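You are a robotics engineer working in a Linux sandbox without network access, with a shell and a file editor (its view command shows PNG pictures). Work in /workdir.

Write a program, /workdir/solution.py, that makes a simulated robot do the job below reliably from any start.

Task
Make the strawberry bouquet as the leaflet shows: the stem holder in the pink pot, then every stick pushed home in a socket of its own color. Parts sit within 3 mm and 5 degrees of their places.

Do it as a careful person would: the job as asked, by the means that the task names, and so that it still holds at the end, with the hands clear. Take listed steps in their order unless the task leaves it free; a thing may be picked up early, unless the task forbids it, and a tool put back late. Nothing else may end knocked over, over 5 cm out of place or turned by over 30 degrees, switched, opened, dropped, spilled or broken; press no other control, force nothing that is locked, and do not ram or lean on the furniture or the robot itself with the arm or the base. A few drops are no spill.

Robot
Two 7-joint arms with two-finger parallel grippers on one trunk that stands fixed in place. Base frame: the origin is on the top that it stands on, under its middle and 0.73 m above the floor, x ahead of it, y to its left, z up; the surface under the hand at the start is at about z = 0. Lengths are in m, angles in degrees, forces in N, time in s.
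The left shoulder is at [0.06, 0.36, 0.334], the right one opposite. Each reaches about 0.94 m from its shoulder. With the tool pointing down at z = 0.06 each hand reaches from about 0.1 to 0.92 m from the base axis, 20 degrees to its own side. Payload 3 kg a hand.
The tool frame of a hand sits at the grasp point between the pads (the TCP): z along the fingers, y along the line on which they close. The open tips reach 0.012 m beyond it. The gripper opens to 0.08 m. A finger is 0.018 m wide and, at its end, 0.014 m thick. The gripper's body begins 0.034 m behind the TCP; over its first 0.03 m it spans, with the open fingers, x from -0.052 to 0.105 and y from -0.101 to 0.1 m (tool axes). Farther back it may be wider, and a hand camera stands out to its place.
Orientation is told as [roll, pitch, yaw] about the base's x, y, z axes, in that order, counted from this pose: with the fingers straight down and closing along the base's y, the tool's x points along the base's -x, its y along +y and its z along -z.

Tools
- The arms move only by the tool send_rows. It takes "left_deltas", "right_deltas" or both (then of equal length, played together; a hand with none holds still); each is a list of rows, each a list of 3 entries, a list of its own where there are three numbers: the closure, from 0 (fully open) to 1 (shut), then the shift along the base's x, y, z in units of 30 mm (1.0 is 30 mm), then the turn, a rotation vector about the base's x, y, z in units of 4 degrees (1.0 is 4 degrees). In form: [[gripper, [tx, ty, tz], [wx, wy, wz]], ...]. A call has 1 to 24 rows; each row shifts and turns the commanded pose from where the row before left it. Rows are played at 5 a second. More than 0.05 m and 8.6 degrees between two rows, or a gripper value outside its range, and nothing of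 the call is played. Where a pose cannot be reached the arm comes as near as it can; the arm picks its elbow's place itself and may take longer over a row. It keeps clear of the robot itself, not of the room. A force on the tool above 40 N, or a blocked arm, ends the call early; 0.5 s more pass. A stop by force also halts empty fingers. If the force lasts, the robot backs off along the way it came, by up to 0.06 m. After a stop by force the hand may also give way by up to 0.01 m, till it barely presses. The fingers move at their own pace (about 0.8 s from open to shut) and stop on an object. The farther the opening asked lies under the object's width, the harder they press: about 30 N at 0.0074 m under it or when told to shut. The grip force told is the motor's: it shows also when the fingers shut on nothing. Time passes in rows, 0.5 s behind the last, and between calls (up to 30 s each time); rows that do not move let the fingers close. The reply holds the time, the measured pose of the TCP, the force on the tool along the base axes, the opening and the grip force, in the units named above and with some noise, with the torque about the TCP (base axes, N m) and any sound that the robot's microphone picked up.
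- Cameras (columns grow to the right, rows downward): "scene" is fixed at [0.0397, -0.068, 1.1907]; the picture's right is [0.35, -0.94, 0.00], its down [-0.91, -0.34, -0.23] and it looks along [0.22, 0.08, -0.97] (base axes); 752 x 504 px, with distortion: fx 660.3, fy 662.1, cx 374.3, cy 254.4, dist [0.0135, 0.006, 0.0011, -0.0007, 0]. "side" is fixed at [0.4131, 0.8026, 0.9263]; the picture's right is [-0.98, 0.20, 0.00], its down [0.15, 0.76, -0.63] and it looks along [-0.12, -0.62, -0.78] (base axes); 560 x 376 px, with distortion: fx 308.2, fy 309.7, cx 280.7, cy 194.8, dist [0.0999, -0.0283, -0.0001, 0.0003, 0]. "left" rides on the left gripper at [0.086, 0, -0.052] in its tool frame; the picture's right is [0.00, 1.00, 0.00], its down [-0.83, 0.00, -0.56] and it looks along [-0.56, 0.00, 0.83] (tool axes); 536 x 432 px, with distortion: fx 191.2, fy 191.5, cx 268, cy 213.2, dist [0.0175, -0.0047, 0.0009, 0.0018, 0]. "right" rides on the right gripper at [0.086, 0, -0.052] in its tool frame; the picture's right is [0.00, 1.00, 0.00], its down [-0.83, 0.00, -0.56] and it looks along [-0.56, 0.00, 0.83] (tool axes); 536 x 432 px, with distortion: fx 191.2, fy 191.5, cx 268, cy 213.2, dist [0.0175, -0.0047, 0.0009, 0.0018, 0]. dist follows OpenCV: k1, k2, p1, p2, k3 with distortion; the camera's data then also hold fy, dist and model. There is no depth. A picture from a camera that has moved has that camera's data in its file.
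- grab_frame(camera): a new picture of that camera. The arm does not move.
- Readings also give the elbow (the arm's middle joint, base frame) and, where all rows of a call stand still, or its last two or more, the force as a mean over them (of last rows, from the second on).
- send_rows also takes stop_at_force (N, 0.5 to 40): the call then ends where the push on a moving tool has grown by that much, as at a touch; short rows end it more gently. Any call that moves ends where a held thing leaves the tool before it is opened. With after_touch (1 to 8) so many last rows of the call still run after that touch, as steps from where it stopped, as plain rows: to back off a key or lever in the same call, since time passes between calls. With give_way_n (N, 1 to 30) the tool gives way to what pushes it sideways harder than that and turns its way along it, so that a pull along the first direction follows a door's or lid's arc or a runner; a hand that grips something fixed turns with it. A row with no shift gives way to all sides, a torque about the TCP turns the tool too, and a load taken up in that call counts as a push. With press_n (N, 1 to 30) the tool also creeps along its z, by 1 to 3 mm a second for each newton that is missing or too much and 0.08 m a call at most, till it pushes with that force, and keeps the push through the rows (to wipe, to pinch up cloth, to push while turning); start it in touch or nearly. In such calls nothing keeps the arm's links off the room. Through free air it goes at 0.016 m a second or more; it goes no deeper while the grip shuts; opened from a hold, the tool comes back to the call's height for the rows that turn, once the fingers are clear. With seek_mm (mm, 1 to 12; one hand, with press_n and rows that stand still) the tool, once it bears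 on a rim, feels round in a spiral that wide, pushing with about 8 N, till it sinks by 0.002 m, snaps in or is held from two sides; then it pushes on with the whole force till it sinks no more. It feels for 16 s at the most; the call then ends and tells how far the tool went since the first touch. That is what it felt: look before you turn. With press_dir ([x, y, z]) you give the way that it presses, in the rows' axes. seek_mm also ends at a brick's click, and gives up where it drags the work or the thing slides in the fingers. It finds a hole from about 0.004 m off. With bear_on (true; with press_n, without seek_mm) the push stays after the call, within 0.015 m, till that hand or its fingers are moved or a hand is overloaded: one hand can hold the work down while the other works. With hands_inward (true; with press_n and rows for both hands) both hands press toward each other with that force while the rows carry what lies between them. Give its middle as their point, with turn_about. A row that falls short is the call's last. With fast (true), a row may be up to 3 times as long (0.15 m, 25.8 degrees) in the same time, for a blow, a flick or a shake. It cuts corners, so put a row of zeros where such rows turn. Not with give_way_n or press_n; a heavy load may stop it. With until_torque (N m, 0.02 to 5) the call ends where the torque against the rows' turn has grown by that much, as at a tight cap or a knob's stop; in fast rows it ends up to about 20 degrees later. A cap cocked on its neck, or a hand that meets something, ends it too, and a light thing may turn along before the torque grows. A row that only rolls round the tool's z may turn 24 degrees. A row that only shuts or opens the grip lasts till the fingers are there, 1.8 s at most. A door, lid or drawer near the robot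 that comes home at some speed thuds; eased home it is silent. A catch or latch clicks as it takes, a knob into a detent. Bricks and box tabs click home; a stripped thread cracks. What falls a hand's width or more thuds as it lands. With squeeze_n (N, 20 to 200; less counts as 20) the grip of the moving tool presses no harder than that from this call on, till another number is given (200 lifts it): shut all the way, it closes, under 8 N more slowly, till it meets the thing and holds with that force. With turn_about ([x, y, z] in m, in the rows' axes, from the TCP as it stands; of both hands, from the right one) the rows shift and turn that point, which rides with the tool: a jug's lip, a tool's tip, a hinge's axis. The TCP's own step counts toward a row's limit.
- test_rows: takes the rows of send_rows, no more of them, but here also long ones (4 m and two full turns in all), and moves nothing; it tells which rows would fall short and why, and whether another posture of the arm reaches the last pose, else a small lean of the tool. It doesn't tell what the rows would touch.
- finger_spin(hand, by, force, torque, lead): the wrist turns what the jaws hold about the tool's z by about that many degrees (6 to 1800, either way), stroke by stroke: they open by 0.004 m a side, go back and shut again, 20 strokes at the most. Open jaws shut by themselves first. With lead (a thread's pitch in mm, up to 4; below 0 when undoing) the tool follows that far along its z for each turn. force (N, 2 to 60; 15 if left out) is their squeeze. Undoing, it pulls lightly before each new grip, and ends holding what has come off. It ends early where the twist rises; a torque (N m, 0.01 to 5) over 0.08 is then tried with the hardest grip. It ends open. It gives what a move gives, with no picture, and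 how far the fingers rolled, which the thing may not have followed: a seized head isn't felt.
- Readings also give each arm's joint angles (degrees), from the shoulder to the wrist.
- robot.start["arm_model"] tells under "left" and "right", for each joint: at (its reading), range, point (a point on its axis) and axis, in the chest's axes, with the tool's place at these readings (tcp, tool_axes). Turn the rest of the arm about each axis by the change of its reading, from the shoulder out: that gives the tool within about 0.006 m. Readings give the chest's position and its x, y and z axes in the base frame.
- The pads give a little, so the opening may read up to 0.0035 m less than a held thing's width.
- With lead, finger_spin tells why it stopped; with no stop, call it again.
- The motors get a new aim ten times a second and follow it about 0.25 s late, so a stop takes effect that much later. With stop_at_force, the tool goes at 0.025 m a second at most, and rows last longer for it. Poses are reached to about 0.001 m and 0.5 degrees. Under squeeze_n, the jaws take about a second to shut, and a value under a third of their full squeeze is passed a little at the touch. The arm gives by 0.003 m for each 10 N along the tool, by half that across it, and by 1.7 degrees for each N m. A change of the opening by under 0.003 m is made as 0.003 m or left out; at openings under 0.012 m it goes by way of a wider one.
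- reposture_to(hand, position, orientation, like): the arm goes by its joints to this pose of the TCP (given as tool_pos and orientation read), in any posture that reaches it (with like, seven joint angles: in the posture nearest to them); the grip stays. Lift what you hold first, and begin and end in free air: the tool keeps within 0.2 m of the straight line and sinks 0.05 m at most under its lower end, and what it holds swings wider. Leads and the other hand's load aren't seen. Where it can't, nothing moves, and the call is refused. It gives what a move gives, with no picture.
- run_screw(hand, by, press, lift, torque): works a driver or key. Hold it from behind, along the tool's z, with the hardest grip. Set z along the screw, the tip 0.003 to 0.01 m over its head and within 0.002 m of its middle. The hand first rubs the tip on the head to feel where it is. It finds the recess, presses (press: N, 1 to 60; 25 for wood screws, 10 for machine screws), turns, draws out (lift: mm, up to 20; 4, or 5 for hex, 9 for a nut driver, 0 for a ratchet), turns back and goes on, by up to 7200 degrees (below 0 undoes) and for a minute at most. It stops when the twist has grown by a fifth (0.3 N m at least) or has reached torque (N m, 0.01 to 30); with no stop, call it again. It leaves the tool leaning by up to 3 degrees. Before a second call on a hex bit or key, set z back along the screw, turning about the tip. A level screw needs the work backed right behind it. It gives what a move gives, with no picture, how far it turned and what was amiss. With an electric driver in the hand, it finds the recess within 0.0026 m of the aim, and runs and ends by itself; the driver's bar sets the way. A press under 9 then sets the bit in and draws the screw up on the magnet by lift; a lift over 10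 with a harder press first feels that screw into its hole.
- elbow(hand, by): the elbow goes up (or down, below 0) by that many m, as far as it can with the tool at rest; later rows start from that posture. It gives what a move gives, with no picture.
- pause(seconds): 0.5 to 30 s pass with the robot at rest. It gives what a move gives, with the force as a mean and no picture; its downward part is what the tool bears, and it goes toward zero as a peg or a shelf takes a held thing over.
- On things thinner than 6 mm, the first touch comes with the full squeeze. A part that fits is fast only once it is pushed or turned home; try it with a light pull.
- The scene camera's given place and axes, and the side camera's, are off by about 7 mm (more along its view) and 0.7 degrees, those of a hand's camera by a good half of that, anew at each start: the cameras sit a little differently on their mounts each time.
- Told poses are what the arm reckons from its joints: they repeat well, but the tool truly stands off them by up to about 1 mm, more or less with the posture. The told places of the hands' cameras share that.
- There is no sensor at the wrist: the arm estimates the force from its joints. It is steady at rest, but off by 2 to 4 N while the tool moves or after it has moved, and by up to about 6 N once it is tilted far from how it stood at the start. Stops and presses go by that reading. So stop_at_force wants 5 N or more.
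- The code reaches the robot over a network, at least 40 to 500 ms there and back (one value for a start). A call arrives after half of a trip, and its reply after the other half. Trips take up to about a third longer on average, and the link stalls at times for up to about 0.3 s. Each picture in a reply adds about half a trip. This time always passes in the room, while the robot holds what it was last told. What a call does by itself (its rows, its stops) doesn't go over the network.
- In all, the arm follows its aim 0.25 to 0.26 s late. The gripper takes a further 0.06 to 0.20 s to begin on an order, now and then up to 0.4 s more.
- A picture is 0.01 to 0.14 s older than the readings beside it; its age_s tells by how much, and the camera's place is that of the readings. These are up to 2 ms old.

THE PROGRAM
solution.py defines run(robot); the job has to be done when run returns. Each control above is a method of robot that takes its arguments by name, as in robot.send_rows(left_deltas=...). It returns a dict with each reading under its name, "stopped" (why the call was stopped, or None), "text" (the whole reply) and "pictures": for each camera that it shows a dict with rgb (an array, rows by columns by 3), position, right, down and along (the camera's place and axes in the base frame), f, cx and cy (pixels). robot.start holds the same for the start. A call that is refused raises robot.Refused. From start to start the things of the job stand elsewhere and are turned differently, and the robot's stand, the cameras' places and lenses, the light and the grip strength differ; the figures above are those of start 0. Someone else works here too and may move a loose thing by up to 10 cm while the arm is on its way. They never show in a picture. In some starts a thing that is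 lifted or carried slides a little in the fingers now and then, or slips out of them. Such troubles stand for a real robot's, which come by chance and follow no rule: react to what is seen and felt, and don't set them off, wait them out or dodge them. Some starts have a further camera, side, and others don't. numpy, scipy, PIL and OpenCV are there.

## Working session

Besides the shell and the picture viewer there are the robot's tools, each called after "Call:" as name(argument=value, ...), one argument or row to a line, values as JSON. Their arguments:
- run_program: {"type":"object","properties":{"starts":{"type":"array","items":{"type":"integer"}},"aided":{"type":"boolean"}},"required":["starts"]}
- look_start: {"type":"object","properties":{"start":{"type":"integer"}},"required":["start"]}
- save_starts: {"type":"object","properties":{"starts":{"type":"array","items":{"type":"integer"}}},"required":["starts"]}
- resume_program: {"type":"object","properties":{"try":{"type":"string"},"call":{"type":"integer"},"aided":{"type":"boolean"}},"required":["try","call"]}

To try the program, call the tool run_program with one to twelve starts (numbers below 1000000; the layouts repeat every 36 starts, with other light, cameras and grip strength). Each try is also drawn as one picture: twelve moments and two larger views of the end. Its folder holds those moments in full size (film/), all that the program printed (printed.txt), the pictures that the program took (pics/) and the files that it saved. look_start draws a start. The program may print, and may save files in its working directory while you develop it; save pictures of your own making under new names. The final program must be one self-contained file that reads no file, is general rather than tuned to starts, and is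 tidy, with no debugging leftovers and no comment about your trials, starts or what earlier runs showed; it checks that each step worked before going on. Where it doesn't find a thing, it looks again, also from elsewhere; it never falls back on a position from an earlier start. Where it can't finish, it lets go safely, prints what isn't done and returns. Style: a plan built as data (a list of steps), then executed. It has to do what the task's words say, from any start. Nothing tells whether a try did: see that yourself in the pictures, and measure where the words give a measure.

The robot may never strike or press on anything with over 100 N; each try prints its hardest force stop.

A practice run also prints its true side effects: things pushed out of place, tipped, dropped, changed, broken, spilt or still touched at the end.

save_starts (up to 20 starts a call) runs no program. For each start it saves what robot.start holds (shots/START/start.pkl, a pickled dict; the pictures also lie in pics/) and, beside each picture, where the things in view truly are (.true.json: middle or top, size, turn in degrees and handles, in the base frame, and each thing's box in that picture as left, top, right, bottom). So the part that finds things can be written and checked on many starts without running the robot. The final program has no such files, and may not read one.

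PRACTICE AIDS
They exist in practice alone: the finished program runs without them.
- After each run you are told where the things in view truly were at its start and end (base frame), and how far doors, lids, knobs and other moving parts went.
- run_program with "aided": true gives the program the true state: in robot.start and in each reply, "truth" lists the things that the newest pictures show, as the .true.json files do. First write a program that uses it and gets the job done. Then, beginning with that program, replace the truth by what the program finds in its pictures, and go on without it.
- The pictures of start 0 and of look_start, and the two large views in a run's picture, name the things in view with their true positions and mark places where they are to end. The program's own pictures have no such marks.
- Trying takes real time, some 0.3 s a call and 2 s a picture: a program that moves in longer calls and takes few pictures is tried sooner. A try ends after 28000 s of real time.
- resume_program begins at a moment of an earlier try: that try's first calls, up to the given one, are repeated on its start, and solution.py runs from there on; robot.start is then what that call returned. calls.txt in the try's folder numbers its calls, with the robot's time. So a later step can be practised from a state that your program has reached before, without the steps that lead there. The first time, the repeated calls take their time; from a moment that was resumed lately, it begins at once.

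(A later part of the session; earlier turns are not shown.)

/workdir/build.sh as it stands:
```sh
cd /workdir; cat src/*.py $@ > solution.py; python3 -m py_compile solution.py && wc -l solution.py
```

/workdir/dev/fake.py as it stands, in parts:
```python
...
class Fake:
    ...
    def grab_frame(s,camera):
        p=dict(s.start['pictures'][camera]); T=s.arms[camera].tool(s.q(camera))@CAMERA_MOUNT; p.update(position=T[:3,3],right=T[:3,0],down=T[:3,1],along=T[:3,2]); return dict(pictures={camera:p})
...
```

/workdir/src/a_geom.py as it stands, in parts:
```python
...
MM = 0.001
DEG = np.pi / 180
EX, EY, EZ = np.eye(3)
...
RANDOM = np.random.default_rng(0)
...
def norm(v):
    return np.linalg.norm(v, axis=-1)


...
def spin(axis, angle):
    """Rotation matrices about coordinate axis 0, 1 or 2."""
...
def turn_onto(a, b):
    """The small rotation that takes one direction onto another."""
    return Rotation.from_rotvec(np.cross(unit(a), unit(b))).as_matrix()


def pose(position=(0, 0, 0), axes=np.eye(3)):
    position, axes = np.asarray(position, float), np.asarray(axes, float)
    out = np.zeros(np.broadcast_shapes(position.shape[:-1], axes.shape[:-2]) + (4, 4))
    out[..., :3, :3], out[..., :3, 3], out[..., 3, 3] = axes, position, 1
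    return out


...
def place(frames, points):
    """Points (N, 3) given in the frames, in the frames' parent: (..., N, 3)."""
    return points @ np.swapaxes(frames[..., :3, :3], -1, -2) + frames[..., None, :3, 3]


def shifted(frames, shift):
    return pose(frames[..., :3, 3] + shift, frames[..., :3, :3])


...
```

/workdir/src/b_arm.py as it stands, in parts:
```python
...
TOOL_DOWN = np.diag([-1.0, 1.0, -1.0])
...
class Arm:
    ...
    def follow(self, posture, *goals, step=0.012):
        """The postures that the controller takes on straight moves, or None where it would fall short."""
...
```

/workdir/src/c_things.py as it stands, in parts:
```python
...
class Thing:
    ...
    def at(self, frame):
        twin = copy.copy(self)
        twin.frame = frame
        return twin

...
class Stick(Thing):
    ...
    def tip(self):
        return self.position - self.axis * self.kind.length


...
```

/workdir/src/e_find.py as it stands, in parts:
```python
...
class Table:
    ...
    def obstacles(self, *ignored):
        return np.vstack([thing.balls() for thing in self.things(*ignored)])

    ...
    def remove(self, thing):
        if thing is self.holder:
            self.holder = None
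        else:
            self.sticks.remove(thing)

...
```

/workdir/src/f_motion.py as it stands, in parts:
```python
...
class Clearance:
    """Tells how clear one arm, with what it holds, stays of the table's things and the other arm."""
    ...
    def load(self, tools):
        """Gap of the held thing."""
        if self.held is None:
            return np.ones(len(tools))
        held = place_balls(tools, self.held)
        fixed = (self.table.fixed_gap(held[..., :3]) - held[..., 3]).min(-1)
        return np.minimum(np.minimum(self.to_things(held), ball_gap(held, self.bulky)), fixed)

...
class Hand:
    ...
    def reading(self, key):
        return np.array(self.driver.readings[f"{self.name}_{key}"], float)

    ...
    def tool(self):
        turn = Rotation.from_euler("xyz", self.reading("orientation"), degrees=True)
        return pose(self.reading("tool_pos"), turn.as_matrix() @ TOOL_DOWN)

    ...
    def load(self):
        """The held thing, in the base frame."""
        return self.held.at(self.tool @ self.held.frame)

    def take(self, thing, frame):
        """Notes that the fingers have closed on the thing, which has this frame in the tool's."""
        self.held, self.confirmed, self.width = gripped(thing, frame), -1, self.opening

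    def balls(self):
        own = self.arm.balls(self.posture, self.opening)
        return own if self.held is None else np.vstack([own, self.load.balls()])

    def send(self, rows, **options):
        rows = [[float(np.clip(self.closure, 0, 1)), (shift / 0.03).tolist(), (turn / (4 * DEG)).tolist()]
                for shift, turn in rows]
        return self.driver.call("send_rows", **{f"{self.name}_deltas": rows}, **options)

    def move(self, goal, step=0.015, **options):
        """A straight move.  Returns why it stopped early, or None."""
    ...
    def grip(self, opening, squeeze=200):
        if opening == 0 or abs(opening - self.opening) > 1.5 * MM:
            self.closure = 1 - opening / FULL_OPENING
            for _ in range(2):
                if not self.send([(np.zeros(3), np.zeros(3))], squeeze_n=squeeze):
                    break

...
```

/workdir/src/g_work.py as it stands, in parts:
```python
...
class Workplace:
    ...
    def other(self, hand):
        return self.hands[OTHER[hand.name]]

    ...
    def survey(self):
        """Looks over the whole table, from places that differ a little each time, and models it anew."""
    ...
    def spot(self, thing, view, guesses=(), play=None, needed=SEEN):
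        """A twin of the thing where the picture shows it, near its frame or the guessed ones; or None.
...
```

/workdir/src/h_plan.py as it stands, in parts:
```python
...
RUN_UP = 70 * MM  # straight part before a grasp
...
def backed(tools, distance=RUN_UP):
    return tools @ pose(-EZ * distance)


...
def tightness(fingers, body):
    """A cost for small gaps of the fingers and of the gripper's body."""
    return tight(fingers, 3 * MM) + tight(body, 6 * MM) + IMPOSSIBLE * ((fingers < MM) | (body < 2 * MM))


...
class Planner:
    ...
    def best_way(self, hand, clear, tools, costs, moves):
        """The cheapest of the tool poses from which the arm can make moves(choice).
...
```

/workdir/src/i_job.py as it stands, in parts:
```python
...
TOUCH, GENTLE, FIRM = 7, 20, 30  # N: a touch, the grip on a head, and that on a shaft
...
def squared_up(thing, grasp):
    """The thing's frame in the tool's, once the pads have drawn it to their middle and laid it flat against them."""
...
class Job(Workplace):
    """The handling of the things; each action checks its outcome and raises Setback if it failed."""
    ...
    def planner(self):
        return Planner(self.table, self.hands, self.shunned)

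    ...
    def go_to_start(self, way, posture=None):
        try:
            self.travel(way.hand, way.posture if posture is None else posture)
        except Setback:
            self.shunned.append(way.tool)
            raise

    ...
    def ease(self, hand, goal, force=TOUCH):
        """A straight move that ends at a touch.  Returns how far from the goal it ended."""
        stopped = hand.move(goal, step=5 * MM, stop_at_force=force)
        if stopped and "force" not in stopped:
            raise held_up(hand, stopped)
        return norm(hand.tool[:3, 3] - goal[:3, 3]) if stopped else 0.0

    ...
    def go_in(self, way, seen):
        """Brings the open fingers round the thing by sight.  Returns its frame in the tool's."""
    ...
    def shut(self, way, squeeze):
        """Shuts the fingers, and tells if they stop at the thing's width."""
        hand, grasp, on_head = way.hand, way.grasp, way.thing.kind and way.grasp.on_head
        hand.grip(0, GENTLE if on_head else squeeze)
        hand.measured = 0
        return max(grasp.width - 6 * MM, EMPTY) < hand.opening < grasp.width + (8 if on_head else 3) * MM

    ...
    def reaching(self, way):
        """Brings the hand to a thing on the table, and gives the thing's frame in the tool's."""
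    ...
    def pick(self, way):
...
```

```bash
cd /workdir; cp -r src backup/src_ctx14; sed -n 308,328p src/h_plan.py; sed -n 1,60p src/b_arm.py | grep -n "FINGER\|BODY\|def " ; grep -n "^def \|^class " src/a_geom.py src/b_arm.py | cut -c1-140; python3 - <<'E'
import pickle,glob,numpy as np
for f in sorted(glob.glob('runs/03[1468]*/rec.pkl')):
    S=[e for e in pickle.load(open(f,'rb'))['events'] if e['what']=='survey']
    d=[np.round(1e3*np.linalg.norm(a[:2,3]-b[:2,3])) for a,b in zip(S[0]['racks'],S[-1]['racks'])]
    if max(d)>2: print(f[5:17],d,end='; ')
E
```

```text
        grasps, ways = fingertip_holds(stick), []
        paths = [[way * length] for length in (0.04, 0.08, 0.12) for way in bearings(stick, np.arange(0, 360, 22.5))]
        for (shift,) in clear_paths(stick, self.table.things(stick), paths, self.nudge):
            would_roll = (np.abs((stick.frame @ grasps.tool)[:, :3, 1] @ unit(shift)) < 0.85) & (not stick.kind.flat)
            way = self.slide(stick, grasps, grasps.cost + 30 * norm(shift) + IMPOSSIBLE * would_roll, shift)
            if way and way.cost < cost_of(cheapest(ways)):
                way.cost += cost_of(self.without(stick).pick(stick.at(shifted(stick.frame, shift)), going_on))
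                ways.append(way)
        return cheapest([way for way in ways if way.cost < IMPOSSIBLE])

    def near_pot(self, stick):
        return norm(stick.balls()[:, :2] - self.table.pot.position[:2]).min() < 0.19

    def later(self, stick, kinds, going_on):
        """The cost of picking the stick up when it is the last of its kind, and the bouquet has these kinds."""
        staying = [other for other in self.table.sticks if KINDS.index(other.kind) > KINDS.index(stick.kind)]
        return cost_of(self.among(staying + self.table.bouquet(kinds)).pick(stick, going_on))

    def most_pressing(self, things, going_on):
        """The way to pick one of the things that is easy now, or that will only get harder; or None."""
        def rank(way):
19:BODY_BOXES = np.array([
24:FINGER_BOXES = np.array([[-9, 9, 0, 14, -6, 12], [-10, 10, 1, 20, -18, -6], [-11, 11, 4, 27, -36, -18]]) * MM
25:BODY_CORNERS, FINGER_CORNERS = (np.vstack([grid(box[:2], box[2:4], box[4:]) for box in boxes])
26:                                for boxes in (BODY_BOXES, FINGER_BOXES))
27:BODY_BALLS = np.vstack([
31:FINGER_BALLS = np.array([[0, 7, 4, 11], [0, 10, -8, 11], [0, 16, -20, 12], [0, 17, -30, 12]]) * MM
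37:def both_fingers(points, opening):
43:def hand_balls(opening):
44:    return np.vstack([BODY_BALLS, both_fingers(FINGER_BALLS, opening)])
47:def hand_gaps(tools, opening, things, way_in=0.0, shut_to=None):
src/a_geom.py:27:class Setback(Exception):
src/a_geom.py:31:class Detour(Setback):
src/a_geom.py:35:class Slide(Detour):
src/a_geom.py:42:def norm(v):
src/a_geom.py:46:def unit(v):
src/a_geom.py:51:def across(v, axis):
src/a_geom.py:56:def angle_between(a, b):
src/a_geom.py:60:def heading(azimuth, elevation=0.0):
src/a_geom.py:65:def spin(axis, angle):
src/a_geom.py:76:def turn_onto(a, b):
src/a_geom.py:81:def pose(position=(0, 0, 0), axes=np.eye(3)):
src/a_geom.py:88:def axes_from(z, x_hint=(0.6, 0.48, 0.64)):
src/a_geom.py:94:def invert(frames):
src/a_geom.py:99:def place(frames, points):
src/a_geom.py:104:def shifted(frames, shift):
src/a_geom.py:108:def twisted(frame, twist):
src/a_geom.py:113:def offset(start, end):
src/a_geom.py:118:def between(start, end, share):
src/a_geom.py:123:def grid(*ranges):
src/a_geom.py:128:def span(low, high, step):
src/a_geom.py:132:def balls(centres, radius):
src/a_geom.py:138:def place_balls(frames, local):
src/a_geom.py:143:def ball_gap(these, those):
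src/a_geom.py:154:def box_gap(x, y, z, box):
src/b_arm.py:37:def both_fingers(points, opening):
src/b_arm.py:43:def hand_balls(opening):
src/b_arm.py:47:def hand_gaps(tools, opening, things, way_in=0.0, shut_to=None):
src/b_arm.py:70:class Arm:
031_start108 [np.float64(0.0), np.float64(3.0)]; 031_start110 [np.float64(0.0), np.float64(14.0)]; 034_start146 [np.float64(4.0), np.float64(3.0)]; 034_start153 [np.float64(3.0), np.float64(1.0)]; 036_start193 [np.float64(181.0), np.float64(0.0)]; 036_start202 [np.float64(1.0), np.float64(58.0)]; 036_start209 [np.float64(0.0), np.float64(15.0)]; 038_start246 [np.float64(225.0), np.float64(1.0)]; 038_start247 [np.float64(0.0), np.float64(23.0)]; 
```

```bash
cd /workdir; cat > /tmp/exp.py <<'E'

import os
def _rack_of(job, stick): return min(job.table.racks, key=lambda r: norm(r.position - stick.position))
def _steady(job, rack, puller, count=3000):
    hand = job.other(puller); uniform = RANDOM.uniform
    reach = rack.solids[0].points.max(0) - [0.015, 0.015, -0.012]
    spots = place(rack.frame, uniform(reach * [-1, -1, 1], reach, (count, 3)))
    turns = uniform(0, 7, count)
    tools = pose(spots, spin(2, turns) @ spin(1, uniform(-0.8, 0.8, count)) @ TOOL_DOWN)
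    own = puller.balls()
    clear = Clearance(hand.arm, job.table, job.table.obstacles(rack), 0, np.vstack([own, own + [0, 0, 0.04, 0]]))
    f, b = clear.hand(tools, 0, RUN_UP)
    costs = tightness(f - 5 * MM, b - 5 * MM) + 30 * norm(spots - puller.load.tip) + 3 * (1 + tools[:, 2, 2])
    return job.planner.best_way(hand, clear, tools, costs, lambda c: [[backed(tools[c])]])
def run(robot):
    try: os.close(os.open('/tmp/exp_lock', os.O_CREAT | os.O_EXCL)); variant = 'A'
    except OSError: variant = 'B'
    job = Job(robot); job.survey(); print('variant', variant)
    stick = min(job.table.sticks, key=lambda s: norm(s.position - [.352, .268, .092]))
    rack = _rack_of(job, stick)
    way = job.planner.pick(stick, lambda hand, g: 50.0 * (hand.name == 'left')); hand = way.hand
    def F(tag): print(tag, hand.tool[:3, 3].round(4), hand.reading('force'), hand.reading('moment'), hand.opening, job.other(hand).reading('force'))
    def look(tag):
        r = robot.grab_frame(camera=hand.name); c = [x for x in r['truth'] if x['name'].startswith('pink straw') and norm(np.array(x['centre'][:2]) - hand.tool[:2, 3]) < .03]
        print(tag, [(x['centre'], x.get('tilt')) for x in c], 'others', [x['centre'] for x in r['truth'] if x['name'].startswith('pink straw') and x['centre'][2] > .05 and x not in c][:2])
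    with job.reaching(way) as frame:
        job.shut(way, FIRM); hand.take(stick, squared_up(stick.at(frame), way.grasp)); job.table.remove(stick)
    F('shut'); look('shut')
    if variant == 'A':
        hand.move(shifted(hand.tool, EZ * 4 * MM)); F('up')
        about = (hand.load.position - hand.tool[:3, 3]).tolist()
        for n in range(10):
            one = [(EZ * 0.12 * MM, EZ * s * 8 * DEG) for s in [1] * 6 + [-1] * 12 + [1] * 6]
            print(hand.send(one, turn_about=about)); F('tw%d' % n)
            if n % 3 == 0: look('tw')
    else:
        w = _steady(job, rack, hand); o = w.hand; print('steady', w.tool[:3, 3].round(3), w.tool[:3, 2].round(2), w.cost)
        o.grip(0, 20); job.go_to_start(w); print(job.ease(o, shifted(w.tool, EZ * 3 * MM)))
        print(o.send([(np.zeros(3), np.zeros(3))] * 8, press_n=25, press_dir=[0, 0, -1], bear_on=True)); F('press')
        for n in range(10):
            print(hand.send([(EZ * 1 * MM, np.zeros(3))] * 3 + [(np.zeros(3), np.zeros(3))] * 4)); F('pull%d' % n)
            if n % 3 == 0: look('pull')
    look('end')
E
rm -f /tmp/exp_lock; bash build.sh /tmp/exp.py
```

```text
2670 solution.py
```

Call:
run_program(
  starts=[13,193],
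  aided=true,
)

```text
start 13: the program crashed; ended at 78 s after 47 calls; force stops 0; side effects: none; picture: runs/039_start13/film.png
truly, at the start (base frame, m): pink pot middle [0.331, -0.04, 0.038], turned -90.0 degrees; stem holder middle [0.449, 0.11, 0.028], turned -90.0 degrees; gold strawberry skewer middle [0.334, -0.297, 0.077], turned 119.0 degrees; white strawberry skewer middle [0.208, -0.195, 0.022], turned 32.0 degrees; white strawberry skewer middle [0.275, -0.295, 0.077], turned 16.0 degrees; white strawberry skewer middle [0.275, -0.355, 0.077], turned -63.0 degrees; white strawberry skewer middle [0.309, -0.188, 0.026], turned 173.0 degrees; pink strawberry skewer middle [0.27, 0.329, 0.063], turned -114.0 degrees; pink strawberry skewer middle [0.27, 0.269, 0.063], turned -98.0 degrees; pink strawberry skewer middle [0.27, 0.21, 0.063], turned 148.0 degrees; pink strawberry skewer middle [0.22, 0.11, 0.023], turned -105.0 degrees; pink strawberry skewer middle [0.465, 0.386, 0.023], turned 92.0 degrees; pink strawberry skewer middle [0.351, 0.267, 0.064], turned 40.0 degrees; pink strawberry skewer middle [0.331, 0.209, 0.063], turned -84.0 degrees; pink strawberry skewer middle [0.354, 0.084, 0.021], turned 145.0 degrees; chocolate heart pick middle [0.333, -0.354, 0.084], turned 90.0 degrees
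truly, at the end (base frame, m): pink pot middle [0.331, -0.04, 0.038], turned -90.0 degrees; stem holder middle [0.463, 0.105, 0.028], turned -94.0 degrees; gold strawberry skewer middle [0.334, -0.297, 0.077], turned 119.0 degrees; white strawberry skewer middle [0.208, -0.195, 0.022], turned 32.0 degrees; white strawberry skewer middle [0.275, -0.295, 0.077], turned 16.0 degrees; white strawberry skewer middle [0.275, -0.355, 0.077], turned -63.0 degrees; white strawberry skewer middle [0.309, -0.188, 0.026], turned 173.0 degrees; pink strawberry skewer middle [0.221, 0.258, 0.063], turned -111.0 degrees; pink strawberry skewer middle [0.253, 0.211, 0.063], turned -111.0 degrees; pink strawberry skewer middle [0.289, 0.163, 0.063], turned -91.0 degrees; pink strawberry skewer middle [0.22, 0.11, 0.023], turned -105.0 degrees; pink strawberry skewer middle [0.465, 0.386, 0.023], turned 92.0 degrees; pink strawberry skewer middle [0.324, 0.254, 0.063], turned 85.0 degrees; pink strawberry skewer middle [0.341, 0.194, 0.063], turned -20.0 degrees; pink strawberry skewer middle [0.356, 0.063, 0.023], turned 145.0 degrees; chocolate heart pick middle [0.333, -0.354, 0.084], turned 90.0 degrees
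variant A
shut [0.3506 0.2676 0.0933] [ -1.1 -10.4   0.5] [-0.4   0.25  0.23] 0.0337 [ 0.6 -0.6 -1.4]
shut [([0.353, 0.268, 0.067], 2)] others [[0.269, 0.327, 0.065], [0.273, 0.267, 0.065]]
up [0.3505 0.2673 0.0976] [-0.7 -2.3 -2.3] [-0.48  0.   -0.12] 0.0337 [ 0.6 -0.7 -1.2]
Traceback (most recent call last):
  File "solution.py", line 2661, in run
    print(hand.send(one, turn_about=about)); F('tw%d' % n)
          ~~~~~~~~~^^^^^^^^^^^^^^^^^^^^^^^
  File "solution.py", line 1342, in send
    return self.driver.call("send_rows", **{f"{self.name}_deltas": rows}, **options)
           ~~~~~~~~~~~~~~~~^^^^^^^^^^^^^^^^^^^^^^^^^^^^^^^^^^^^^^^^^^^^^^^^^^^^^^^^^
  File "solution.py", line 1451, in call
    raise Setback(f"the {hand.name} hand has lost its load")
<run_path>.Setback: the right hand has lost its load

start 193: the program crashed; ended at 78 s after 44 calls; force stops 0; side effects: none; picture: runs/039_start193/film.png
truly, at the start (base frame, m): pink pot middle [0.331, -0.04, 0.038], turned -90.0 degrees; stem holder middle [0.449, 0.11, 0.028], turned -90.0 degrees; gold strawberry skewer middle [0.334, -0.297, 0.077], turned 119.0 degrees; white strawberry skewer middle [0.208, -0.195, 0.022], turned 32.0 degrees; white strawberry skewer middle [0.275, -0.295, 0.077], turned 16.0 degrees; white strawberry skewer middle [0.275, -0.355, 0.077], turned -63.0 degrees; white strawberry skewer middle [0.309, -0.188, 0.026], turned 173.0 degrees; pink strawberry skewer middle [0.27, 0.329, 0.063], turned -114.0 degrees; pink strawberry skewer middle [0.27, 0.269, 0.063], turned -98.0 degrees; pink strawberry skewer middle [0.27, 0.21, 0.063], turned 148.0 degrees; pink strawberry skewer middle [0.22, 0.11, 0.023], turned -105.0 degrees; pink strawberry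 skewer middle [0.465, 0.386, 0.023], turned 92.0 degrees; pink strawberry skewer middle [0.351, 0.267, 0.064], turned 40.0 degrees; pink strawberry skewer middle [0.331, 0.209, 0.063], turned -84.0 degrees; pink strawberry skewer middle [0.354, 0.084, 0.021], turned 145.0 degrees; chocolate heart pick middle [0.333, -0.354, 0.084], turned 90.0 degrees
truly, at the end (base frame, m): pink pot middle [0.331, -0.04, 0.038], turned -90.0 degrees; stem holder middle [0.452, 0.111, 0.028], turned -93.0 degrees; gold strawberry skewer middle [0.334, -0.297, 0.077], turned 119.0 degrees; white strawberry skewer middle [0.208, -0.195, 0.022], turned 32.0 degrees; white strawberry skewer middle [0.275, -0.295, 0.077], turned 16.0 degrees; white strawberry skewer middle [0.275, -0.355, 0.077], turned -63.0 degrees; white strawberry skewer middle [0.309, -0.188, 0.026], turned 173.0 degrees; pink strawberry skewer middle [0.231, 0.297, 0.063], turned -107.0 degrees; pink strawberry skewer middle [0.249, 0.238, 0.063], turned -107.0 degrees; pink strawberry skewer middle [0.267, 0.182, 0.063], turned -172.0 degrees; pink strawberry skewer middle [0.22, 0.11, 0.023], turned -105.0 degrees; pink strawberry skewer middle [0.465, 0.386, 0.023], turned 92.0 degrees; pink strawberry skewer middle [0.327, 0.26, 0.063], turned 57.0 degrees; pink strawberry skewer middle [0.323, 0.2, 0.063], turned -52.0 degrees; pink strawberry skewer middle [0.353, 0.077, 0.023], turned 137.0 degrees; chocolate heart pick middle [0.333, -0.354, 0.084], turned 90.0 degrees
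variant B
shut [0.3528 0.2684 0.0941] [-2.   1.6 -1.3] [ 0.22 -0.11 -0.05] 0.0333 [-0.8  0.6  1.6]
shut [([0.352, 0.268, 0.068], 3)] others [[0.27, 0.33, 0.065], [0.272, 0.268, 0.065]]
steady [0.339 0.152 0.042] [ 0.11  0.61 -0.78] 7.0760066691528545
Traceback (most recent call last):
  File "solution.py", line 2665, in run
    o.grip(0, 20); job.go_to_start(w); print(job.ease(o, shifted(w.tool, EZ * 3 * MM)))
    ~~~~~~^^^^^^^
  File "solution.py", line 1358, in grip
    if not self.send([(np.zeros(3), np.zeros(3))], squeeze_n=squeeze):
           ~~~~~~~~~^^^^^^^^^^^^^^^^^^^^^^^^^^^^^^^^^^^^^^^^^^^^^^^^^
  File "solution.py", line 1342, in send
    return self.driver.call("send_rows", **{f"{self.name}_deltas": rows}, **options)
           ~~~~~~~~~~~~~~~~^^^^^^^^^^^^^^^^^^^^^^^^^^^^^^^^^^^^^^^^^^^^^^^^^^^^^^^^^
  File "solution.py", line 1451, in call
    raise Setback(f"the {hand.name} hand has lost its load")
<run_path>.Setback: the right hand has lost its load
```

```bash
cd /workdir; cat > /tmp/exp.py <<'E'

import os
def _rack_of(job, stick): return min(job.table.racks, key=lambda r: norm(r.position - stick.position))
def _steady(job, rack, way, count=4000):
    puller = way.hand; hand = job.other(puller); uniform = RANDOM.uniform
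    reach = rack.solids[0].points.max(0) - [0.015, 0.015, -0.012]
    spots = place(rack.frame, uniform(reach * [-1, -1, 1], reach, (count, 3)))
    turns = uniform(0, 7, count)
    tools = pose(spots, spin(2, turns) @ spin(1, uniform(-0.8, 0.8, count)) @ TOOL_DOWN)
    trail = puller.arm.follow(way.posture, way.tool, shifted(way.tool, EZ * 0.05), step=0.035)
    own = np.vstack([puller.arm.balls(q, 0.05) for q in trail])
    clear = Clearance(hand.arm, job.table, job.table.obstacles(rack), 0, own)
    f, b = clear.hand(tools, 0, RUN_UP)
    costs = tightness(f - 5 * MM, b - 5 * MM) + 30 * norm(spots - way.thing.tip) + 3 * (1 + tools[:, 2, 2])
    return job.planner.best_way(hand, clear, tools, costs, lambda c: [[backed(tools[c])]])
def run(robot):
    try: os.close(os.open('/tmp/exp_lock', os.O_CREAT | os.O_EXCL)); variant = 'head'
    except OSError: variant = 'head2'
    job = Job(robot); job.survey(); print('variant', variant)
    stick = min(job.table.sticks, key=lambda s: norm(s.position - [.352, .268, .092]))
    rack = _rack_of(job, stick)
    way = job.planner.pick(stick, lambda hand, g: 50.0 * (hand.name == 'right')); hand = way.hand
    def F(tag): print(tag, hand.tool[:3, 3].round(4), hand.reading('force'), hand.opening, job.other(hand).reading('force'))
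    def look(tag):
        r = robot.grab_frame(camera=hand.name); c = [x for x in r['truth'] if x['name'].startswith('pink straw') and norm(np.array(x['centre'][:2]) - hand.tool[:2, 3]) < .03]
        print(tag, [(x['centre'], x.get('tilt')) for x in c], 'others', [x['centre'] for x in r['truth'] if x['name'].startswith('pink straw') and x['centre'][2] > .05 and x not in c][:2])
    w = _steady(job, rack, way); o = w.hand; print('steady', w.tool[:3, 3].round(3), w.tool[:3, 2].round(2), w.cost)
    o.grip(0, 20); job.go_to_start(w); print(job.ease(o, shifted(w.tool, EZ * 3 * MM)))
    print(o.send([(np.zeros(3), np.zeros(3))] * 8, press_n=25, press_dir=[0, 0, -1], bear_on=True)); F('press')
    hand.grip(way.grasp.opening); job.go_to_start(way)
    job.go_in(way, job.spot(stick, job.look(hand))); F('in')
    hand.grip(0, 20 if variant == 'head' else 30); F('shut')
    for n in range(10):
        print(hand.send([(EZ * 1 * MM, np.zeros(3))] * 4 + [(np.zeros(3), np.zeros(3))] * 2)); F('pull%d' % n)
        if n % 3 == 0: look('pull')
    look('end')
E
rm -f /tmp/exp_lock; bash build.sh /tmp/exp.py
```

```text
2663 solution.py
```

Call:
run_program(
  starts=[13,193],
  aided=true,
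)

```text
start 13: the program crashed; ended at 75 s after 46 calls; force stops 0; side effects: posy rack a is still touched; picture: runs/040_start13/film.png
truly, at the start (base frame, m): pink pot middle [0.331, -0.04, 0.038], turned -90.0 degrees; stem holder middle [0.449, 0.11, 0.028], turned -90.0 degrees; gold strawberry skewer middle [0.334, -0.297, 0.077], turned 119.0 degrees; white strawberry skewer middle [0.208, -0.195, 0.022], turned 32.0 degrees; white strawberry skewer middle [0.275, -0.295, 0.077], turned 16.0 degrees; white strawberry skewer middle [0.275, -0.355, 0.077], turned -63.0 degrees; white strawberry skewer middle [0.309, -0.188, 0.026], turned 173.0 degrees; pink strawberry skewer middle [0.27, 0.329, 0.063], turned -114.0 degrees; pink strawberry skewer middle [0.27, 0.269, 0.063], turned -98.0 degrees; pink strawberry skewer middle [0.27, 0.21, 0.063], turned 148.0 degrees; pink strawberry skewer middle [0.22, 0.11, 0.023], turned -105.0 degrees; pink strawberry skewer middle [0.465, 0.386, 0.023], turned 92.0 degrees; pink strawberry skewer middle [0.351, 0.267, 0.064], turned 40.0 degrees; pink strawberry skewer middle [0.331, 0.209, 0.063], turned -84.0 degrees; pink strawberry skewer middle [0.354, 0.084, 0.021], turned 145.0 degrees; chocolate heart pick middle [0.333, -0.354, 0.084], turned 90.0 degrees
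truly, at the end (base frame, m): pink pot middle [0.331, -0.04, 0.038], turned -90.0 degrees; stem holder middle [0.449, 0.11, 0.028], turned -90.0 degrees; gold strawberry skewer middle [0.334, -0.297, 0.077], turned 119.0 degrees; white strawberry skewer middle [0.275, -0.295, 0.077], turned 16.0 degrees; white strawberry skewer middle [0.275, -0.355, 0.077], turned -63.0 degrees; white strawberry skewer middle [0.309, -0.188, 0.026], turned 173.0 degrees; pink strawberry skewer middle [0.27, 0.33, 0.063], turned -114.0 degrees; pink strawberry skewer middle [0.27, 0.269, 0.063], turned -98.0 degrees; pink strawberry skewer middle [0.27, 0.211, 0.063], turned 148.0 degrees; pink strawberry skewer middle [0.22, 0.11, 0.023], turned -105.0 degrees; pink strawberry skewer middle [0.465, 0.386, 0.023], turned 92.0 degrees; pink strawberry skewer middle [0.351, 0.267, 0.064], turned 40.0 degrees; pink strawberry skewer middle [0.331, 0.209, 0.063], turned -84.0 degrees; pink strawberry skewer middle [0.354, 0.084, 0.021], turned 145.0 degrees; chocolate heart pick middle [0.333, -0.354, 0.084], turned 90.0 degrees; chocolate heart pick middle [0.47, -0.185, 0.006], turned 153.0 degrees
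variant head
steady [0.316 0.15  0.042] [-0.27  0.46 -0.84] 4.926865571496485
0.0
None
press [0.5727 0.4644 0.5257] [ 0.2  0.5 -1. ] 0.0799 [-4.7 -5.9 23.9]
Traceback (most recent call last):
  File "solution.py", line 2658, in run
    job.go_in(way, job.spot(stick, job.look(hand))); F('in')
    ~~~~~~~~~^^^^^^^^^^^^^^^^^^^^^^^^^^^^^^^^^^^^^^
  File "solution.py", line 2284, in go_in
    raise Setback("a thing has moved")
<run_path>.Setback: a thing has moved

start 193: the program ran to its end; ended at 111 s after 63 calls; force stops 1, the hardest at 40 N; side effects: posy pink2 is still touched; picture: runs/040_start193/film.png
truly, at the start (base frame, m): pink pot middle [0.331, -0.04, 0.038], turned -90.0 degrees; stem holder middle [0.449, 0.11, 0.028], turned -90.0 degrees; gold strawberry skewer middle [0.334, -0.297, 0.077], turned 119.0 degrees; white strawberry skewer middle [0.208, -0.195, 0.022], turned 32.0 degrees; white strawberry skewer middle [0.275, -0.295, 0.077], turned 16.0 degrees; white strawberry skewer middle [0.275, -0.355, 0.077], turned -63.0 degrees; white strawberry skewer middle [0.309, -0.188, 0.026], turned 173.0 degrees; pink strawberry skewer middle [0.27, 0.329, 0.063], turned -114.0 degrees; pink strawberry skewer middle [0.27, 0.269, 0.063], turned -98.0 degrees; pink strawberry skewer middle [0.27, 0.21, 0.063], turned 148.0 degrees; pink strawberry skewer middle [0.22, 0.11, 0.023], turned -105.0 degrees; pink strawberry skewer middle [0.465, 0.386, 0.023], turned 92.0 degrees; pink strawberry skewer middle [0.351, 0.267, 0.064], turned 40.0 degrees; pink strawberry skewer middle [0.331, 0.209, 0.063], turned -84.0 degrees; pink strawberry skewer middle [0.354, 0.084, 0.021], turned 145.0 degrees; chocolate heart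 pick middle [0.333, -0.354, 0.084], turned 90.0 degrees
truly, at the end (base frame, m): pink pot middle [0.331, -0.04, 0.038], turned -90.0 degrees; stem holder middle [0.449, 0.11, 0.028], turned -90.0 degrees; gold strawberry skewer middle [0.334, -0.297, 0.077], turned 119.0 degrees; white strawberry skewer middle [0.208, -0.195, 0.022], turned 32.0 degrees; white strawberry skewer middle [0.275, -0.295, 0.077], turned 16.0 degrees; white strawberry skewer middle [0.275, -0.355, 0.077], turned -63.0 degrees; white strawberry skewer middle [0.309, -0.188, 0.026], turned 173.0 degrees; pink strawberry skewer middle [0.22, 0.294, 0.063], turned -106.0 degrees; pink strawberry skewer middle [0.242, 0.237, 0.063], turned -92.0 degrees; pink strawberry skewer middle [0.267, 0.184, 0.063], turned -179.0 degrees; pink strawberry skewer middle [0.22, 0.11, 0.023], turned -105.0 degrees; pink strawberry skewer middle [0.465, 0.386, 0.023], turned 92.0 degrees; pink strawberry skewer middle [0.319, 0.265, 0.063], turned 72.0 degrees; pink strawberry skewer middle [0.321, 0.204, 0.063], turned -56.0 degrees; pink strawberry skewer middle [0.354, 0.072, 0.023], turned 139.0 degrees; chocolate heart pick middle [0.333, -0.354, 0.084], turned 90.0 degrees
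variant head2
steady [0.311 0.142 0.042] [ 0.23  0.39 -0.89] 5.33469955232174
0.0
None
press [0.5731 0.4632 0.5252] [-1.3  0.2  1.6] 0.0801 [-3.8 -7.6 25.5]
in [0.3536 0.2687 0.094 ] [-1.2  0.4  3.8] 0.051 [-3.6 -7.  25.3]
shut [0.3524 0.2685 0.0898] [-3.5  6.2  3.7] 0.0322 [0.6 1.9 3.7]
stopped in row 1 (left hand): the held thing left the tool; the commanded pose is now the measured one
pull0 [0.353  0.2697 0.0911] [-0.5 -0.9  2.6] 0.0 [-1.  -1.1 -0.8]
pull [] others [[0.221, 0.294, 0.063], [0.243, 0.237, 0.063]]
None
pull1 [0.3535 0.2697 0.0948] [-1.7 -0.2  2.3] 0.0 [ 0.9 -0.6 -1. ]
None
pull2 [0.3533 0.2693 0.0987] [-1.3 -1.4  2.2] 0.0 [ 0.8 -0.6 -1.1]
None
pull3 [0.3531 0.2695 0.103 ] [-1.2 -1.1  3. ] 0.0 [ 0.9 -0.6 -1.2]
pull [] others [[0.22, 0.294, 0.063], [0.242, 0.237, 0.063]]
None
pull4 [0.3532 0.2694 0.1068] [-0.8 -1.7  3.3] 0.0 [ 0.9 -0.6 -1.1]
None
pull5 [0.3533 0.2693 0.1109] [ 0.6 -0.7  3. ] 0.0 [ 0.9 -0.6 -1.2]
None
pull6 [0.353  0.2693 0.1149] [ 0.6 -1.4  2.5] 0.0 [ 0.9 -0.6 -1.1]
pull [] others [[0.22, 0.294, 0.063], [0.242, 0.237, 0.063]]
None
pull7 [0.3531 0.2692 0.1186] [ 0.9 -0.7  3.4] 0.0 [ 0.8 -0.5 -1.1]
None
pull8 [0.3531 0.2693 0.1225] [-0.7 -0.7  3.5] 0.0 [ 0.9 -0.6 -1.2]
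None
pull9 [0.3533 0.2698 0.1269] [ 0.3 -0.9  3.1] 0.0 [ 0.9 -0.6 -1.2]
pull [] others [[0.22, 0.294, 0.063], [0.242, 0.237, 0.063]]
end [] others [[0.22, 0.294, 0.063], [0.242, 0.237, 0.063]]
```

```bash
cd /workdir; ls -d runs/*_start{30,66,102,138,174,210} 2>/dev/null; cat > /tmp/exp.py <<'E'

import os
def run(robot):
    for variant in ('plain', 'upright', 'plain2', 'upright2'):
        try: os.close(os.open('/tmp/exp_lock' + variant, os.O_CREAT | os.O_EXCL)); break
        except OSError: pass
    job = Job(robot); job.survey(); print('variant', variant)
    stick = min(job.table.sticks, key=lambda s: norm(s.position - [.268, .274, .092]))
    way = job.planner.pick(stick, lambda hand, g: 50.0 * (hand.name == 'left')); hand = way.hand
    print('lean', (stick.axis / DEG).round(1)[:2], 'tip', stick.tip.round(4), way.grasp.settings[1:3] / DEG)
    def F(tag): print(tag, hand.tool[:3, 3].round(4), hand.reading('force'))
    def look(tag):
        r = robot.grab_frame(camera=hand.name); c = [x for x in r['truth'] if x['name'].startswith('pink straw') and norm(np.array(x['centre'][:2]) - hand.tool[:2, 3]) < .06]
        print(tag, [(x['centre'], x.get('tilt')) for x in c])
    with job.reaching(way) as frame:
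        F('in'); look('in'); job.shut(way, FIRM); hand.take(stick, squared_up(stick.at(frame), way.grasp)); job.table.remove(stick)
    F('shut'); look('shut'); load = hand.load; print('lean', (load.axis / DEG).round(1)[:2])
    axis = stick.axis
    if variant.startswith('up'):
        hand.move(pose(load.tip, turn_onto(load.axis, EZ)) @ pose(-load.tip) @ hand.tool); axis = EZ; F('upright'); look('upright')
    for n in range(4):
        job.ease(hand, shifted(hand.tool, axis * 0.01), 15); F('lift')
    look('end')
E
rm -f /tmp/exp_lock*; bash build.sh /tmp/exp.py
```

```text
runs/030_start66
2650 solution.py
```

Call:
run_program(
  starts=[246,66],
  aided=true,
)

```text
start 246: the program ran to its end; ended at 78 s after 49 calls; force stops 0; side effects: posy pink1 is still touched; picture: runs/041_start246/film.png
truly, at the start (base frame, m): pink pot middle [0.335, -0.062, 0.038], turned -178.0 degrees; stem holder middle [0.449, 0.133, 0.028], turned -90.0 degrees; gold strawberry skewer middle [0.191, -0.229, 0.015], turned 163.0 degrees; white strawberry skewer middle [0.272, -0.231, 0.077], turned 175.0 degrees; white strawberry skewer middle [0.259, -0.299, 0.053], turned -34.0 degrees; white strawberry skewer middle [0.24, -0.169, 0.022], turned -165.0 degrees; white strawberry skewer middle [0.477, -0.173, 0.014], turned -19.0 degrees; pink strawberry skewer middle [0.213, 0.57, 0.023], turned 94.0 degrees; pink strawberry skewer middle [0.27, 0.272, 0.063], turned -101.0 degrees; pink strawberry skewer middle [0.231, 0.272, 0.05], turned -118.0 degrees; pink strawberry skewer middle [0.223, 0.096, 0.023], turned 51.0 degrees; pink strawberry skewer middle [0.33, 0.331, 0.063], turned 131.0 degrees; pink strawberry skewer middle [0.33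, 0.269, 0.063], turned -129.0 degrees; pink strawberry skewer middle [0.331, 0.209, 0.063], turned -84.0 degrees; pink strawberry skewer middle [0.333, 0.074, 0.023], turned -103.0 degrees; chocolate heart pick middle [0.331, -0.348, 0.084], turned 92.0 degrees
truly, at the end (base frame, m): pink pot middle [0.335, -0.062, 0.038], turned -178.0 degrees; stem holder middle [0.449, 0.133, 0.028], turned -90.0 degrees; gold strawberry skewer middle [0.191, -0.229, 0.015], turned 163.0 degrees; white strawberry skewer middle [0.272, -0.231, 0.077], turned 175.0 degrees; white strawberry skewer middle [0.259, -0.299, 0.053], turned -34.0 degrees; white strawberry skewer middle [0.24, -0.169, 0.022], turned -165.0 degrees; white strawberry skewer middle [0.477, -0.173, 0.014], turned -19.0 degrees; pink strawberry skewer middle [0.213, 0.57, 0.023], turned 94.0 degrees; pink strawberry skewer middle [0.269, 0.274, 0.104], turned -101.0 degrees; pink strawberry skewer middle [0.231, 0.272, 0.05], turned -118.0 degrees; pink strawberry skewer middle [0.223, 0.096, 0.023], turned 51.0 degrees; pink strawberry skewer middle [0.33, 0.331, 0.063], turned 131.0 degrees; pink strawberry skewer middle [0.33, 0.269, 0.063], turned -129.0 degrees; pink strawberry skewer middle [0.331, 0.209, 0.063], turned -84.0 degrees; pink strawberry skewer middle [0.333, 0.074, 0.023], turned -103.0 degrees; chocolate heart pick middle [0.331, -0.348, 0.084], turned 92.0 degrees
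variant plain
lean [-1.8  1.7] tip [0.2719 0.2708 0.0056] [  0. 180.]
in [0.2699 0.2742 0.0929] [-0.1  0.8 -0.6]
in [([0.27, 0.272, 0.063], 3), ([0.231, 0.272, 0.05], 100)]
shut [0.2698 0.274  0.093 ] [ 0.2  0.3 -0.1]
shut [([0.27, 0.272, 0.063], 3), ([0.231, 0.272, 0.05], 100)]
lean [-1.8  1.1]
lift [0.2696 0.2739 0.1029] [ 0.9  1.  -2.6]
lift [0.2696 0.2743 0.1127] [ 0.6  0.  -1.8]
lift [0.2695 0.2743 0.1226] [-0.7  1.  -1.7]
lift [0.2686 0.2752 0.1333] [-0.3  0.  -2.1]
end [([0.269, 0.274, 0.104], 3), ([0.231, 0.272, 0.05], 100)]

start 66: the program ran to its end; ended at 89 s after 53 calls; force stops 0; side effects: posy pink1 is still touched; picture: runs/041_start66/film.png
truly, at the start (base frame, m): pink pot middle [0.335, -0.062, 0.038], turned -178.0 degrees; stem holder middle [0.449, 0.133, 0.028], turned -90.0 degrees; gold strawberry skewer middle [0.191, -0.229, 0.015], turned 163.0 degrees; white strawberry skewer middle [0.272, -0.231, 0.077], turned 175.0 degrees; white strawberry skewer middle [0.259, -0.299, 0.053], turned -34.0 degrees; white strawberry skewer middle [0.24, -0.169, 0.022], turned -165.0 degrees; white strawberry skewer middle [0.477, -0.173, 0.014], turned -19.0 degrees; pink strawberry skewer middle [0.213, 0.57, 0.023], turned 94.0 degrees; pink strawberry skewer middle [0.27, 0.272, 0.063], turned -101.0 degrees; pink strawberry skewer middle [0.231, 0.272, 0.05], turned -118.0 degrees; pink strawberry skewer middle [0.223, 0.096, 0.023], turned 51.0 degrees; pink strawberry skewer middle [0.33, 0.331, 0.063], turned 131.0 degrees; pink strawberry skewer middle [0.33, 0.269, 0.063], turned -129.0 degrees; pink strawberry skewer middle [0.331, 0.209, 0.063], turned -84.0 degrees; pink strawberry skewer middle [0.333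, 0.074, 0.023], turned -103.0 degrees; chocolate heart pick middle [0.331, -0.348, 0.084], turned 92.0 degrees
truly, at the end (base frame, m): pink pot middle [0.335, -0.062, 0.038], turned -178.0 degrees; stem holder middle [0.449, 0.133, 0.028], turned -90.0 degrees; gold strawberry skewer middle [0.191, -0.229, 0.015], turned 163.0 degrees; white strawberry skewer middle [0.272, -0.231, 0.077], turned 175.0 degrees; white strawberry skewer middle [0.259, -0.299, 0.053], turned -34.0 degrees; white strawberry skewer middle [0.24, -0.169, 0.022], turned -165.0 degrees; white strawberry skewer middle [0.477, -0.173, 0.014], turned -19.0 degrees; pink strawberry skewer middle [0.213, 0.57, 0.023], turned 94.0 degrees; pink strawberry skewer middle [0.271, 0.273, 0.103], turned -102.0 degrees; pink strawberry skewer middle [0.231, 0.272, 0.05], turned -118.0 degrees; pink strawberry skewer middle [0.223, 0.096, 0.023], turned 51.0 degrees; pink strawberry skewer middle [0.33, 0.331, 0.063], turned 131.0 degrees; pink strawberry skewer middle [0.33, 0.269, 0.063], turned -129.0 degrees; pink strawberry skewer middle [0.33, 0.212, 0.063], turned -84.0 degrees; pink strawberry skewer middle [0.333, 0.074, 0.023], turned -103.0 degrees; chocolate heart pick middle [0.331, -0.348, 0.084], turned 92.0 degrees
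variant upright
lean [-1.3  1.8] tip [0.271  0.2701 0.0056] [  0. 180.]
in [0.2685 0.2747 0.0939] [-0.9 -2.5 -2.9]
in [([0.27, 0.272, 0.063], 3), ([0.231, 0.272, 0.05], 100)]
shut [0.2691 0.2743 0.0939] [-1.4 -3.5 -0.7]
shut [([0.27, 0.273, 0.063], 3), ([0.231, 0.272, 0.05], 100)]
lean [-1.2  0.9]
upright [0.2709 0.2737 0.0939] [-2.2 -2.5 -0.2]
upright [([0.271, 0.272, 0.063], 2), ([0.231, 0.272, 0.05], 100), ([0.33, 0.269, 0.063], 2)]
lift [0.2709 0.2735 0.104 ] [-0.6 -2.1 -1.8]
lift [0.2704 0.2733 0.1133] [ 0.3 -1.8 -1.5]
lift [0.2702 0.2736 0.1242] [-0.4 -1.4 -1.5]
lift [0.2708 0.2738 0.1337] [-0.5 -3.7 -4.7]
end [([0.271, 0.273, 0.103], 2), ([0.231, 0.272, 0.05], 100), ([0.33, 0.269, 0.063], 2)]
```

```bash
cd /workdir; cat dev/rec.py; grep -n "^def evidence" -A22 src/d_view.py; grep -n "^def support" -A22 src/d_view.py; sed -n 44,80p src/e_find.py
```

```text
exec(open('/workdir/dev/env.py').read())
def rec(run): 
    d=glob.glob(f'/workdir/runs/{run}')[0]; R=pickle.load(open(d+'/rec.pkl','rb')); R['dir']=d; return R
KBY={k.colour:k for k in KINDS}
def pic(R,i):
    if 'P' not in R:
        R['P']=[None]+[next(iter(rep['pictures'].items())) for c,kw,rep in R['calls'] if c=='grab_frame']
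        R['F']=[None]+[f for f in sorted(glob.glob(R['dir']+'/pics/*.png'),key=lambda f:int(f.split('/')[-1].split('_')[0])) if not f.split('/')[-1].startswith('000')]
    p=dict(R['P'][i][1]); p['rgb']=cv2.imread(R['F'][i])[...,::-1].copy(); return p
def mkview(R,d):
    c=Camera(); c.frame=d['cam']; c.green=d['green']; p=pic(R,d['pic']); v=View(p,c); v.told=d['told']; v.shaded=d.get('shaded',False); v.open=cv2.imdecode(d['open'],0).astype('f4'); v.rgb=cv2.undistort(p['rgb'],v.lens,np.array(p['dist'])); v.pic=d['pic']; return v
def mkthing(d):
    t=make_holder(d['frame']) if d['name']=='holder' else make_pot(d['frame']) if d['name']=='pot' else Stick(KBY[d['name']],d['frame'],d['racked'],d['socket'])
    t.hinge=d['hinge']; t.leeway=d['leeway']; return t
def events(R,what,pics=None): return [e for e in R['events'] if e['what']==what and (pics is None or e['views'][-1]['pic'] in pics)]
def show(R,e,size=110,scale=3,gain=1.3,which='after'):
    v=mkview(R,e['views'][-1]); t=mkthing(e[which]); im=draw(v,[t],scale,gain=gain)
    px=v.project(t.balls()[:,:3])[0].clip(0,[535,431]); c=((px.min(0)+px.max(0))/2).clip(size,[536-size,432-size]).astype(int)
    im=im[(c[1]-size)*scale:(c[1]+size)*scale,(c[0]-size)*scale:(c[0]+size)*scale].copy(); cv2.putText(im,'%s#%d'%(e['what'],v.pic),(4,16),0,.6,(0,255,255),2); return im
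def table_of(e):
    T=Table(*e['walls']); T.pot=make_pot(e['pot']); T.holder=make_holder(e['holder']) if e['holder'] is not None else None; T.leaflet=make_leaflet(e['leaflet'])
    T.racks=[make_block(f,np.array(h)*RACK_PITCH) for f,h in zip(e['racks'],RACK_HOLES)]; T.sticks=[Stick(KINDS[i],f,r,s) for i,f,r,s in e['sticks']]; return T
def readings(R,n):
    return next(rep for c,kw,rep in R['calls'][:n][::-1] if c!='grab_frame')
class _Replay:
    class Refused(Exception): pass
    def __init__(s,R): s.R=R; s.start=R['start']
    def grab_frame(s,camera): return dict(pictures={camera:pic(s.R,s.n)})
def survey_of(R,e,fresh=False):
    """the views of a recorded survey, the held things and the table before it"""
    P=_Replay(R); W=Job(P); n=0; V=[]
    S=events(R,'survey'); i=[x['calls'] for x in S].index(e['calls'])
    if i and not fresh:
        for h in HANDS: W.cameras[h].frame,W.cameras[h].green=S[i-1]['cams'][h]
    for h,d in zip(HANDS,e['held']):
        if d: W.hands[h].held=mkthing(d)
    for c,kw,rep in R['calls'][:e['calls']]:
        if c!='grab_frame': W.readings=rep; continue
        n+=1
        if n>=e['pics'][0]:
            P.n=n; v=W.look(W.hands[kw['camera']]); v.paint_balls(v.open,v.bodies,MM); p=pic(R,n); v.rgb=cv2.undistort(p['rgb'],v.lens,np.array(p['dist'])); v.pic=n; v.truth=rep.get('truth'); V.append(v)
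    return V,[h.held for h in W.hands.values() if h.held]
281:def evidence(thing, view, unseen=0.5):
282-    """From 0 to 1, how well the picture bears out the thing's pose; what it does not show counts as unseen."""
283-    outline_share, shaft_share = support(thing, [view], unseen)
284-    if not thing.kind:
285-        return outline_share
286-    return (2 * outline_share + shaft_share) / 3 * min(1, 2 * coloured(thing, view)) * min(1, shaft_share / 0.2) ** 2
287-
288-
289-def shows_tip(view, stick):
290-    return any(tip.trust[0] > 0.4 and abs(tip.offsets[0]) < 1 for tip in sight_shaft(view, stick, 2)[1:])
291-
292-
293-def nearest_views(views, point, count=9):
294-    return sorted(views, key=lambda view: norm(view.frame[:3, 3] - point))[:count]
295-
296-
297-def slopes_of(view, thing, seen):
298-    """How the sighted points move along their normals with a twist of the thing and of the camera."""
299-    in_camera = invert(view.frame) @ thing.frame
300-    local = place(in_camera, seen.points)
301-    pull = seen.normals * view.focus / local[:, 2:]
302-    pull = np.column_stack([pull, -(pull * local[:, :2]).sum(1) / local[:, 2]])
303-    own, lens = pull @ (in_camera @ thing.hinge)[:3, :3], -np.hstack([pull, np.cross(local, pull)])
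258:def support(thing, views, unseen=0.0):
259-    """The shares of its outline, and of its shaft, that the pictures bear out; unseen where they show too little."""
260-    found, expected = np.full(2, 4.0 * unseen), np.full(2, 4.0)
261-    for view in views:
262-        for part, seen in enumerate(sight(view, thing, 2)[:2]):
263-            shown = sample(view.open, view.project(place(thing.frame, seen.points))[0]).sum()
264-            hidden = 0.5 * unseen * (len(seen.points) - shown)
265-            expected[part] += shown + hidden
266-            found[part] += seen.trust @ np.exp(-(seen.offsets / (1.2 + seen.swell, 0.8)[part]) ** 2) + unseen * hidden
267-    return found / expected
268-
269-
270-def coloured(stick, view):
271-    """The share of its head that shows in its colour; a half where the picture shows too little."""
272-    pixels, _ = view.project(place(stick.frame, stick.core))
273-    shown, tones = sample(view.open, pixels), sample(view.tones, pixels)
274-    if stick.kind.colour != "white":  # glare has no colour
275-        shown = shown * (tones[:, 2] < 5.4)
276-    if not stick.kind.flat:  # seen from its shaft's side, a berry hides behind its leaves
277-        shown = shown * np.clip(1.6 + 2.4 * unit(view.frame[:3, 3] - stick.position) @ stick.axis, 0, 1) ** 3
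278-    return (colour_shares(tones)[:, SHADE[stick.kind.colour]] @ shown + 1) / (shown.sum() + 2)
279-
280-


class Table:
    """What is known of the table: the walls to its right and front, and the things on it."""

    def __init__(self, right, left, front):
        self.right, self.left, self.front = right, left, front
        self.pot = self.holder = self.leaflet = None
        self.racks, self.sticks = [], []
        self.middle = np.array([front - 0.745, left - 0.583, 0])  # where the robot's base would stand in front of it
        # The next workplace, to the left, has a tray and a leaflet of its own.
        self.next_door = [make_block(pose([front - 0.505, left + 0.125, 0]), (0.29, 0.22)),
                          make_leaflet(pose([front - 0.228, left + 0.265, 0]))]

    def inside(self, points, margin=0.0):
        return (points[..., 1] > self.right + margin) & (points[..., 1] < self.left - margin) & (points[..., 0] < self.front - margin)

    def fixed_gap(self, points):
        return np.min([points[..., 2], points[..., 1] - self.right, self.front - points[..., 0]], 0)

    def things(self, *ignored):
        every = [self.pot, self.holder, self.leaflet, *self.racks, *self.sticks, *self.next_door]
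        return [thing for thing in every if thing and thing not in ignored]

    def obstacles(self, *ignored):
        return np.vstack([thing.balls() for thing in self.things(*ignored)])

    def unseen(self):
        """A roof over the room that things may take up wherever they stand."""
        foot = self.front - 0.275
        roof = grid(span(0.22, foot - 0.05, 0.02), span(self.right + 0.1, self.left, 0.02), [0.155])
        slope = grid(span(foot, self.front - 0.09, 0.015), span(self.right + 0.2, self.left - 0.2, 0.02), [0])
        bouquet = [stick.position + rings([(0.04, 0.01), (0.08, 0.01)], 16) for stick in self.sticks if stick.socket is not None]
        return balls(np.vstack([roof, slope + np.outer(slope[:, 0] - foot, 1.5 * EZ)] + bouquet), 0.01)

    @property
    def seated(self):
```

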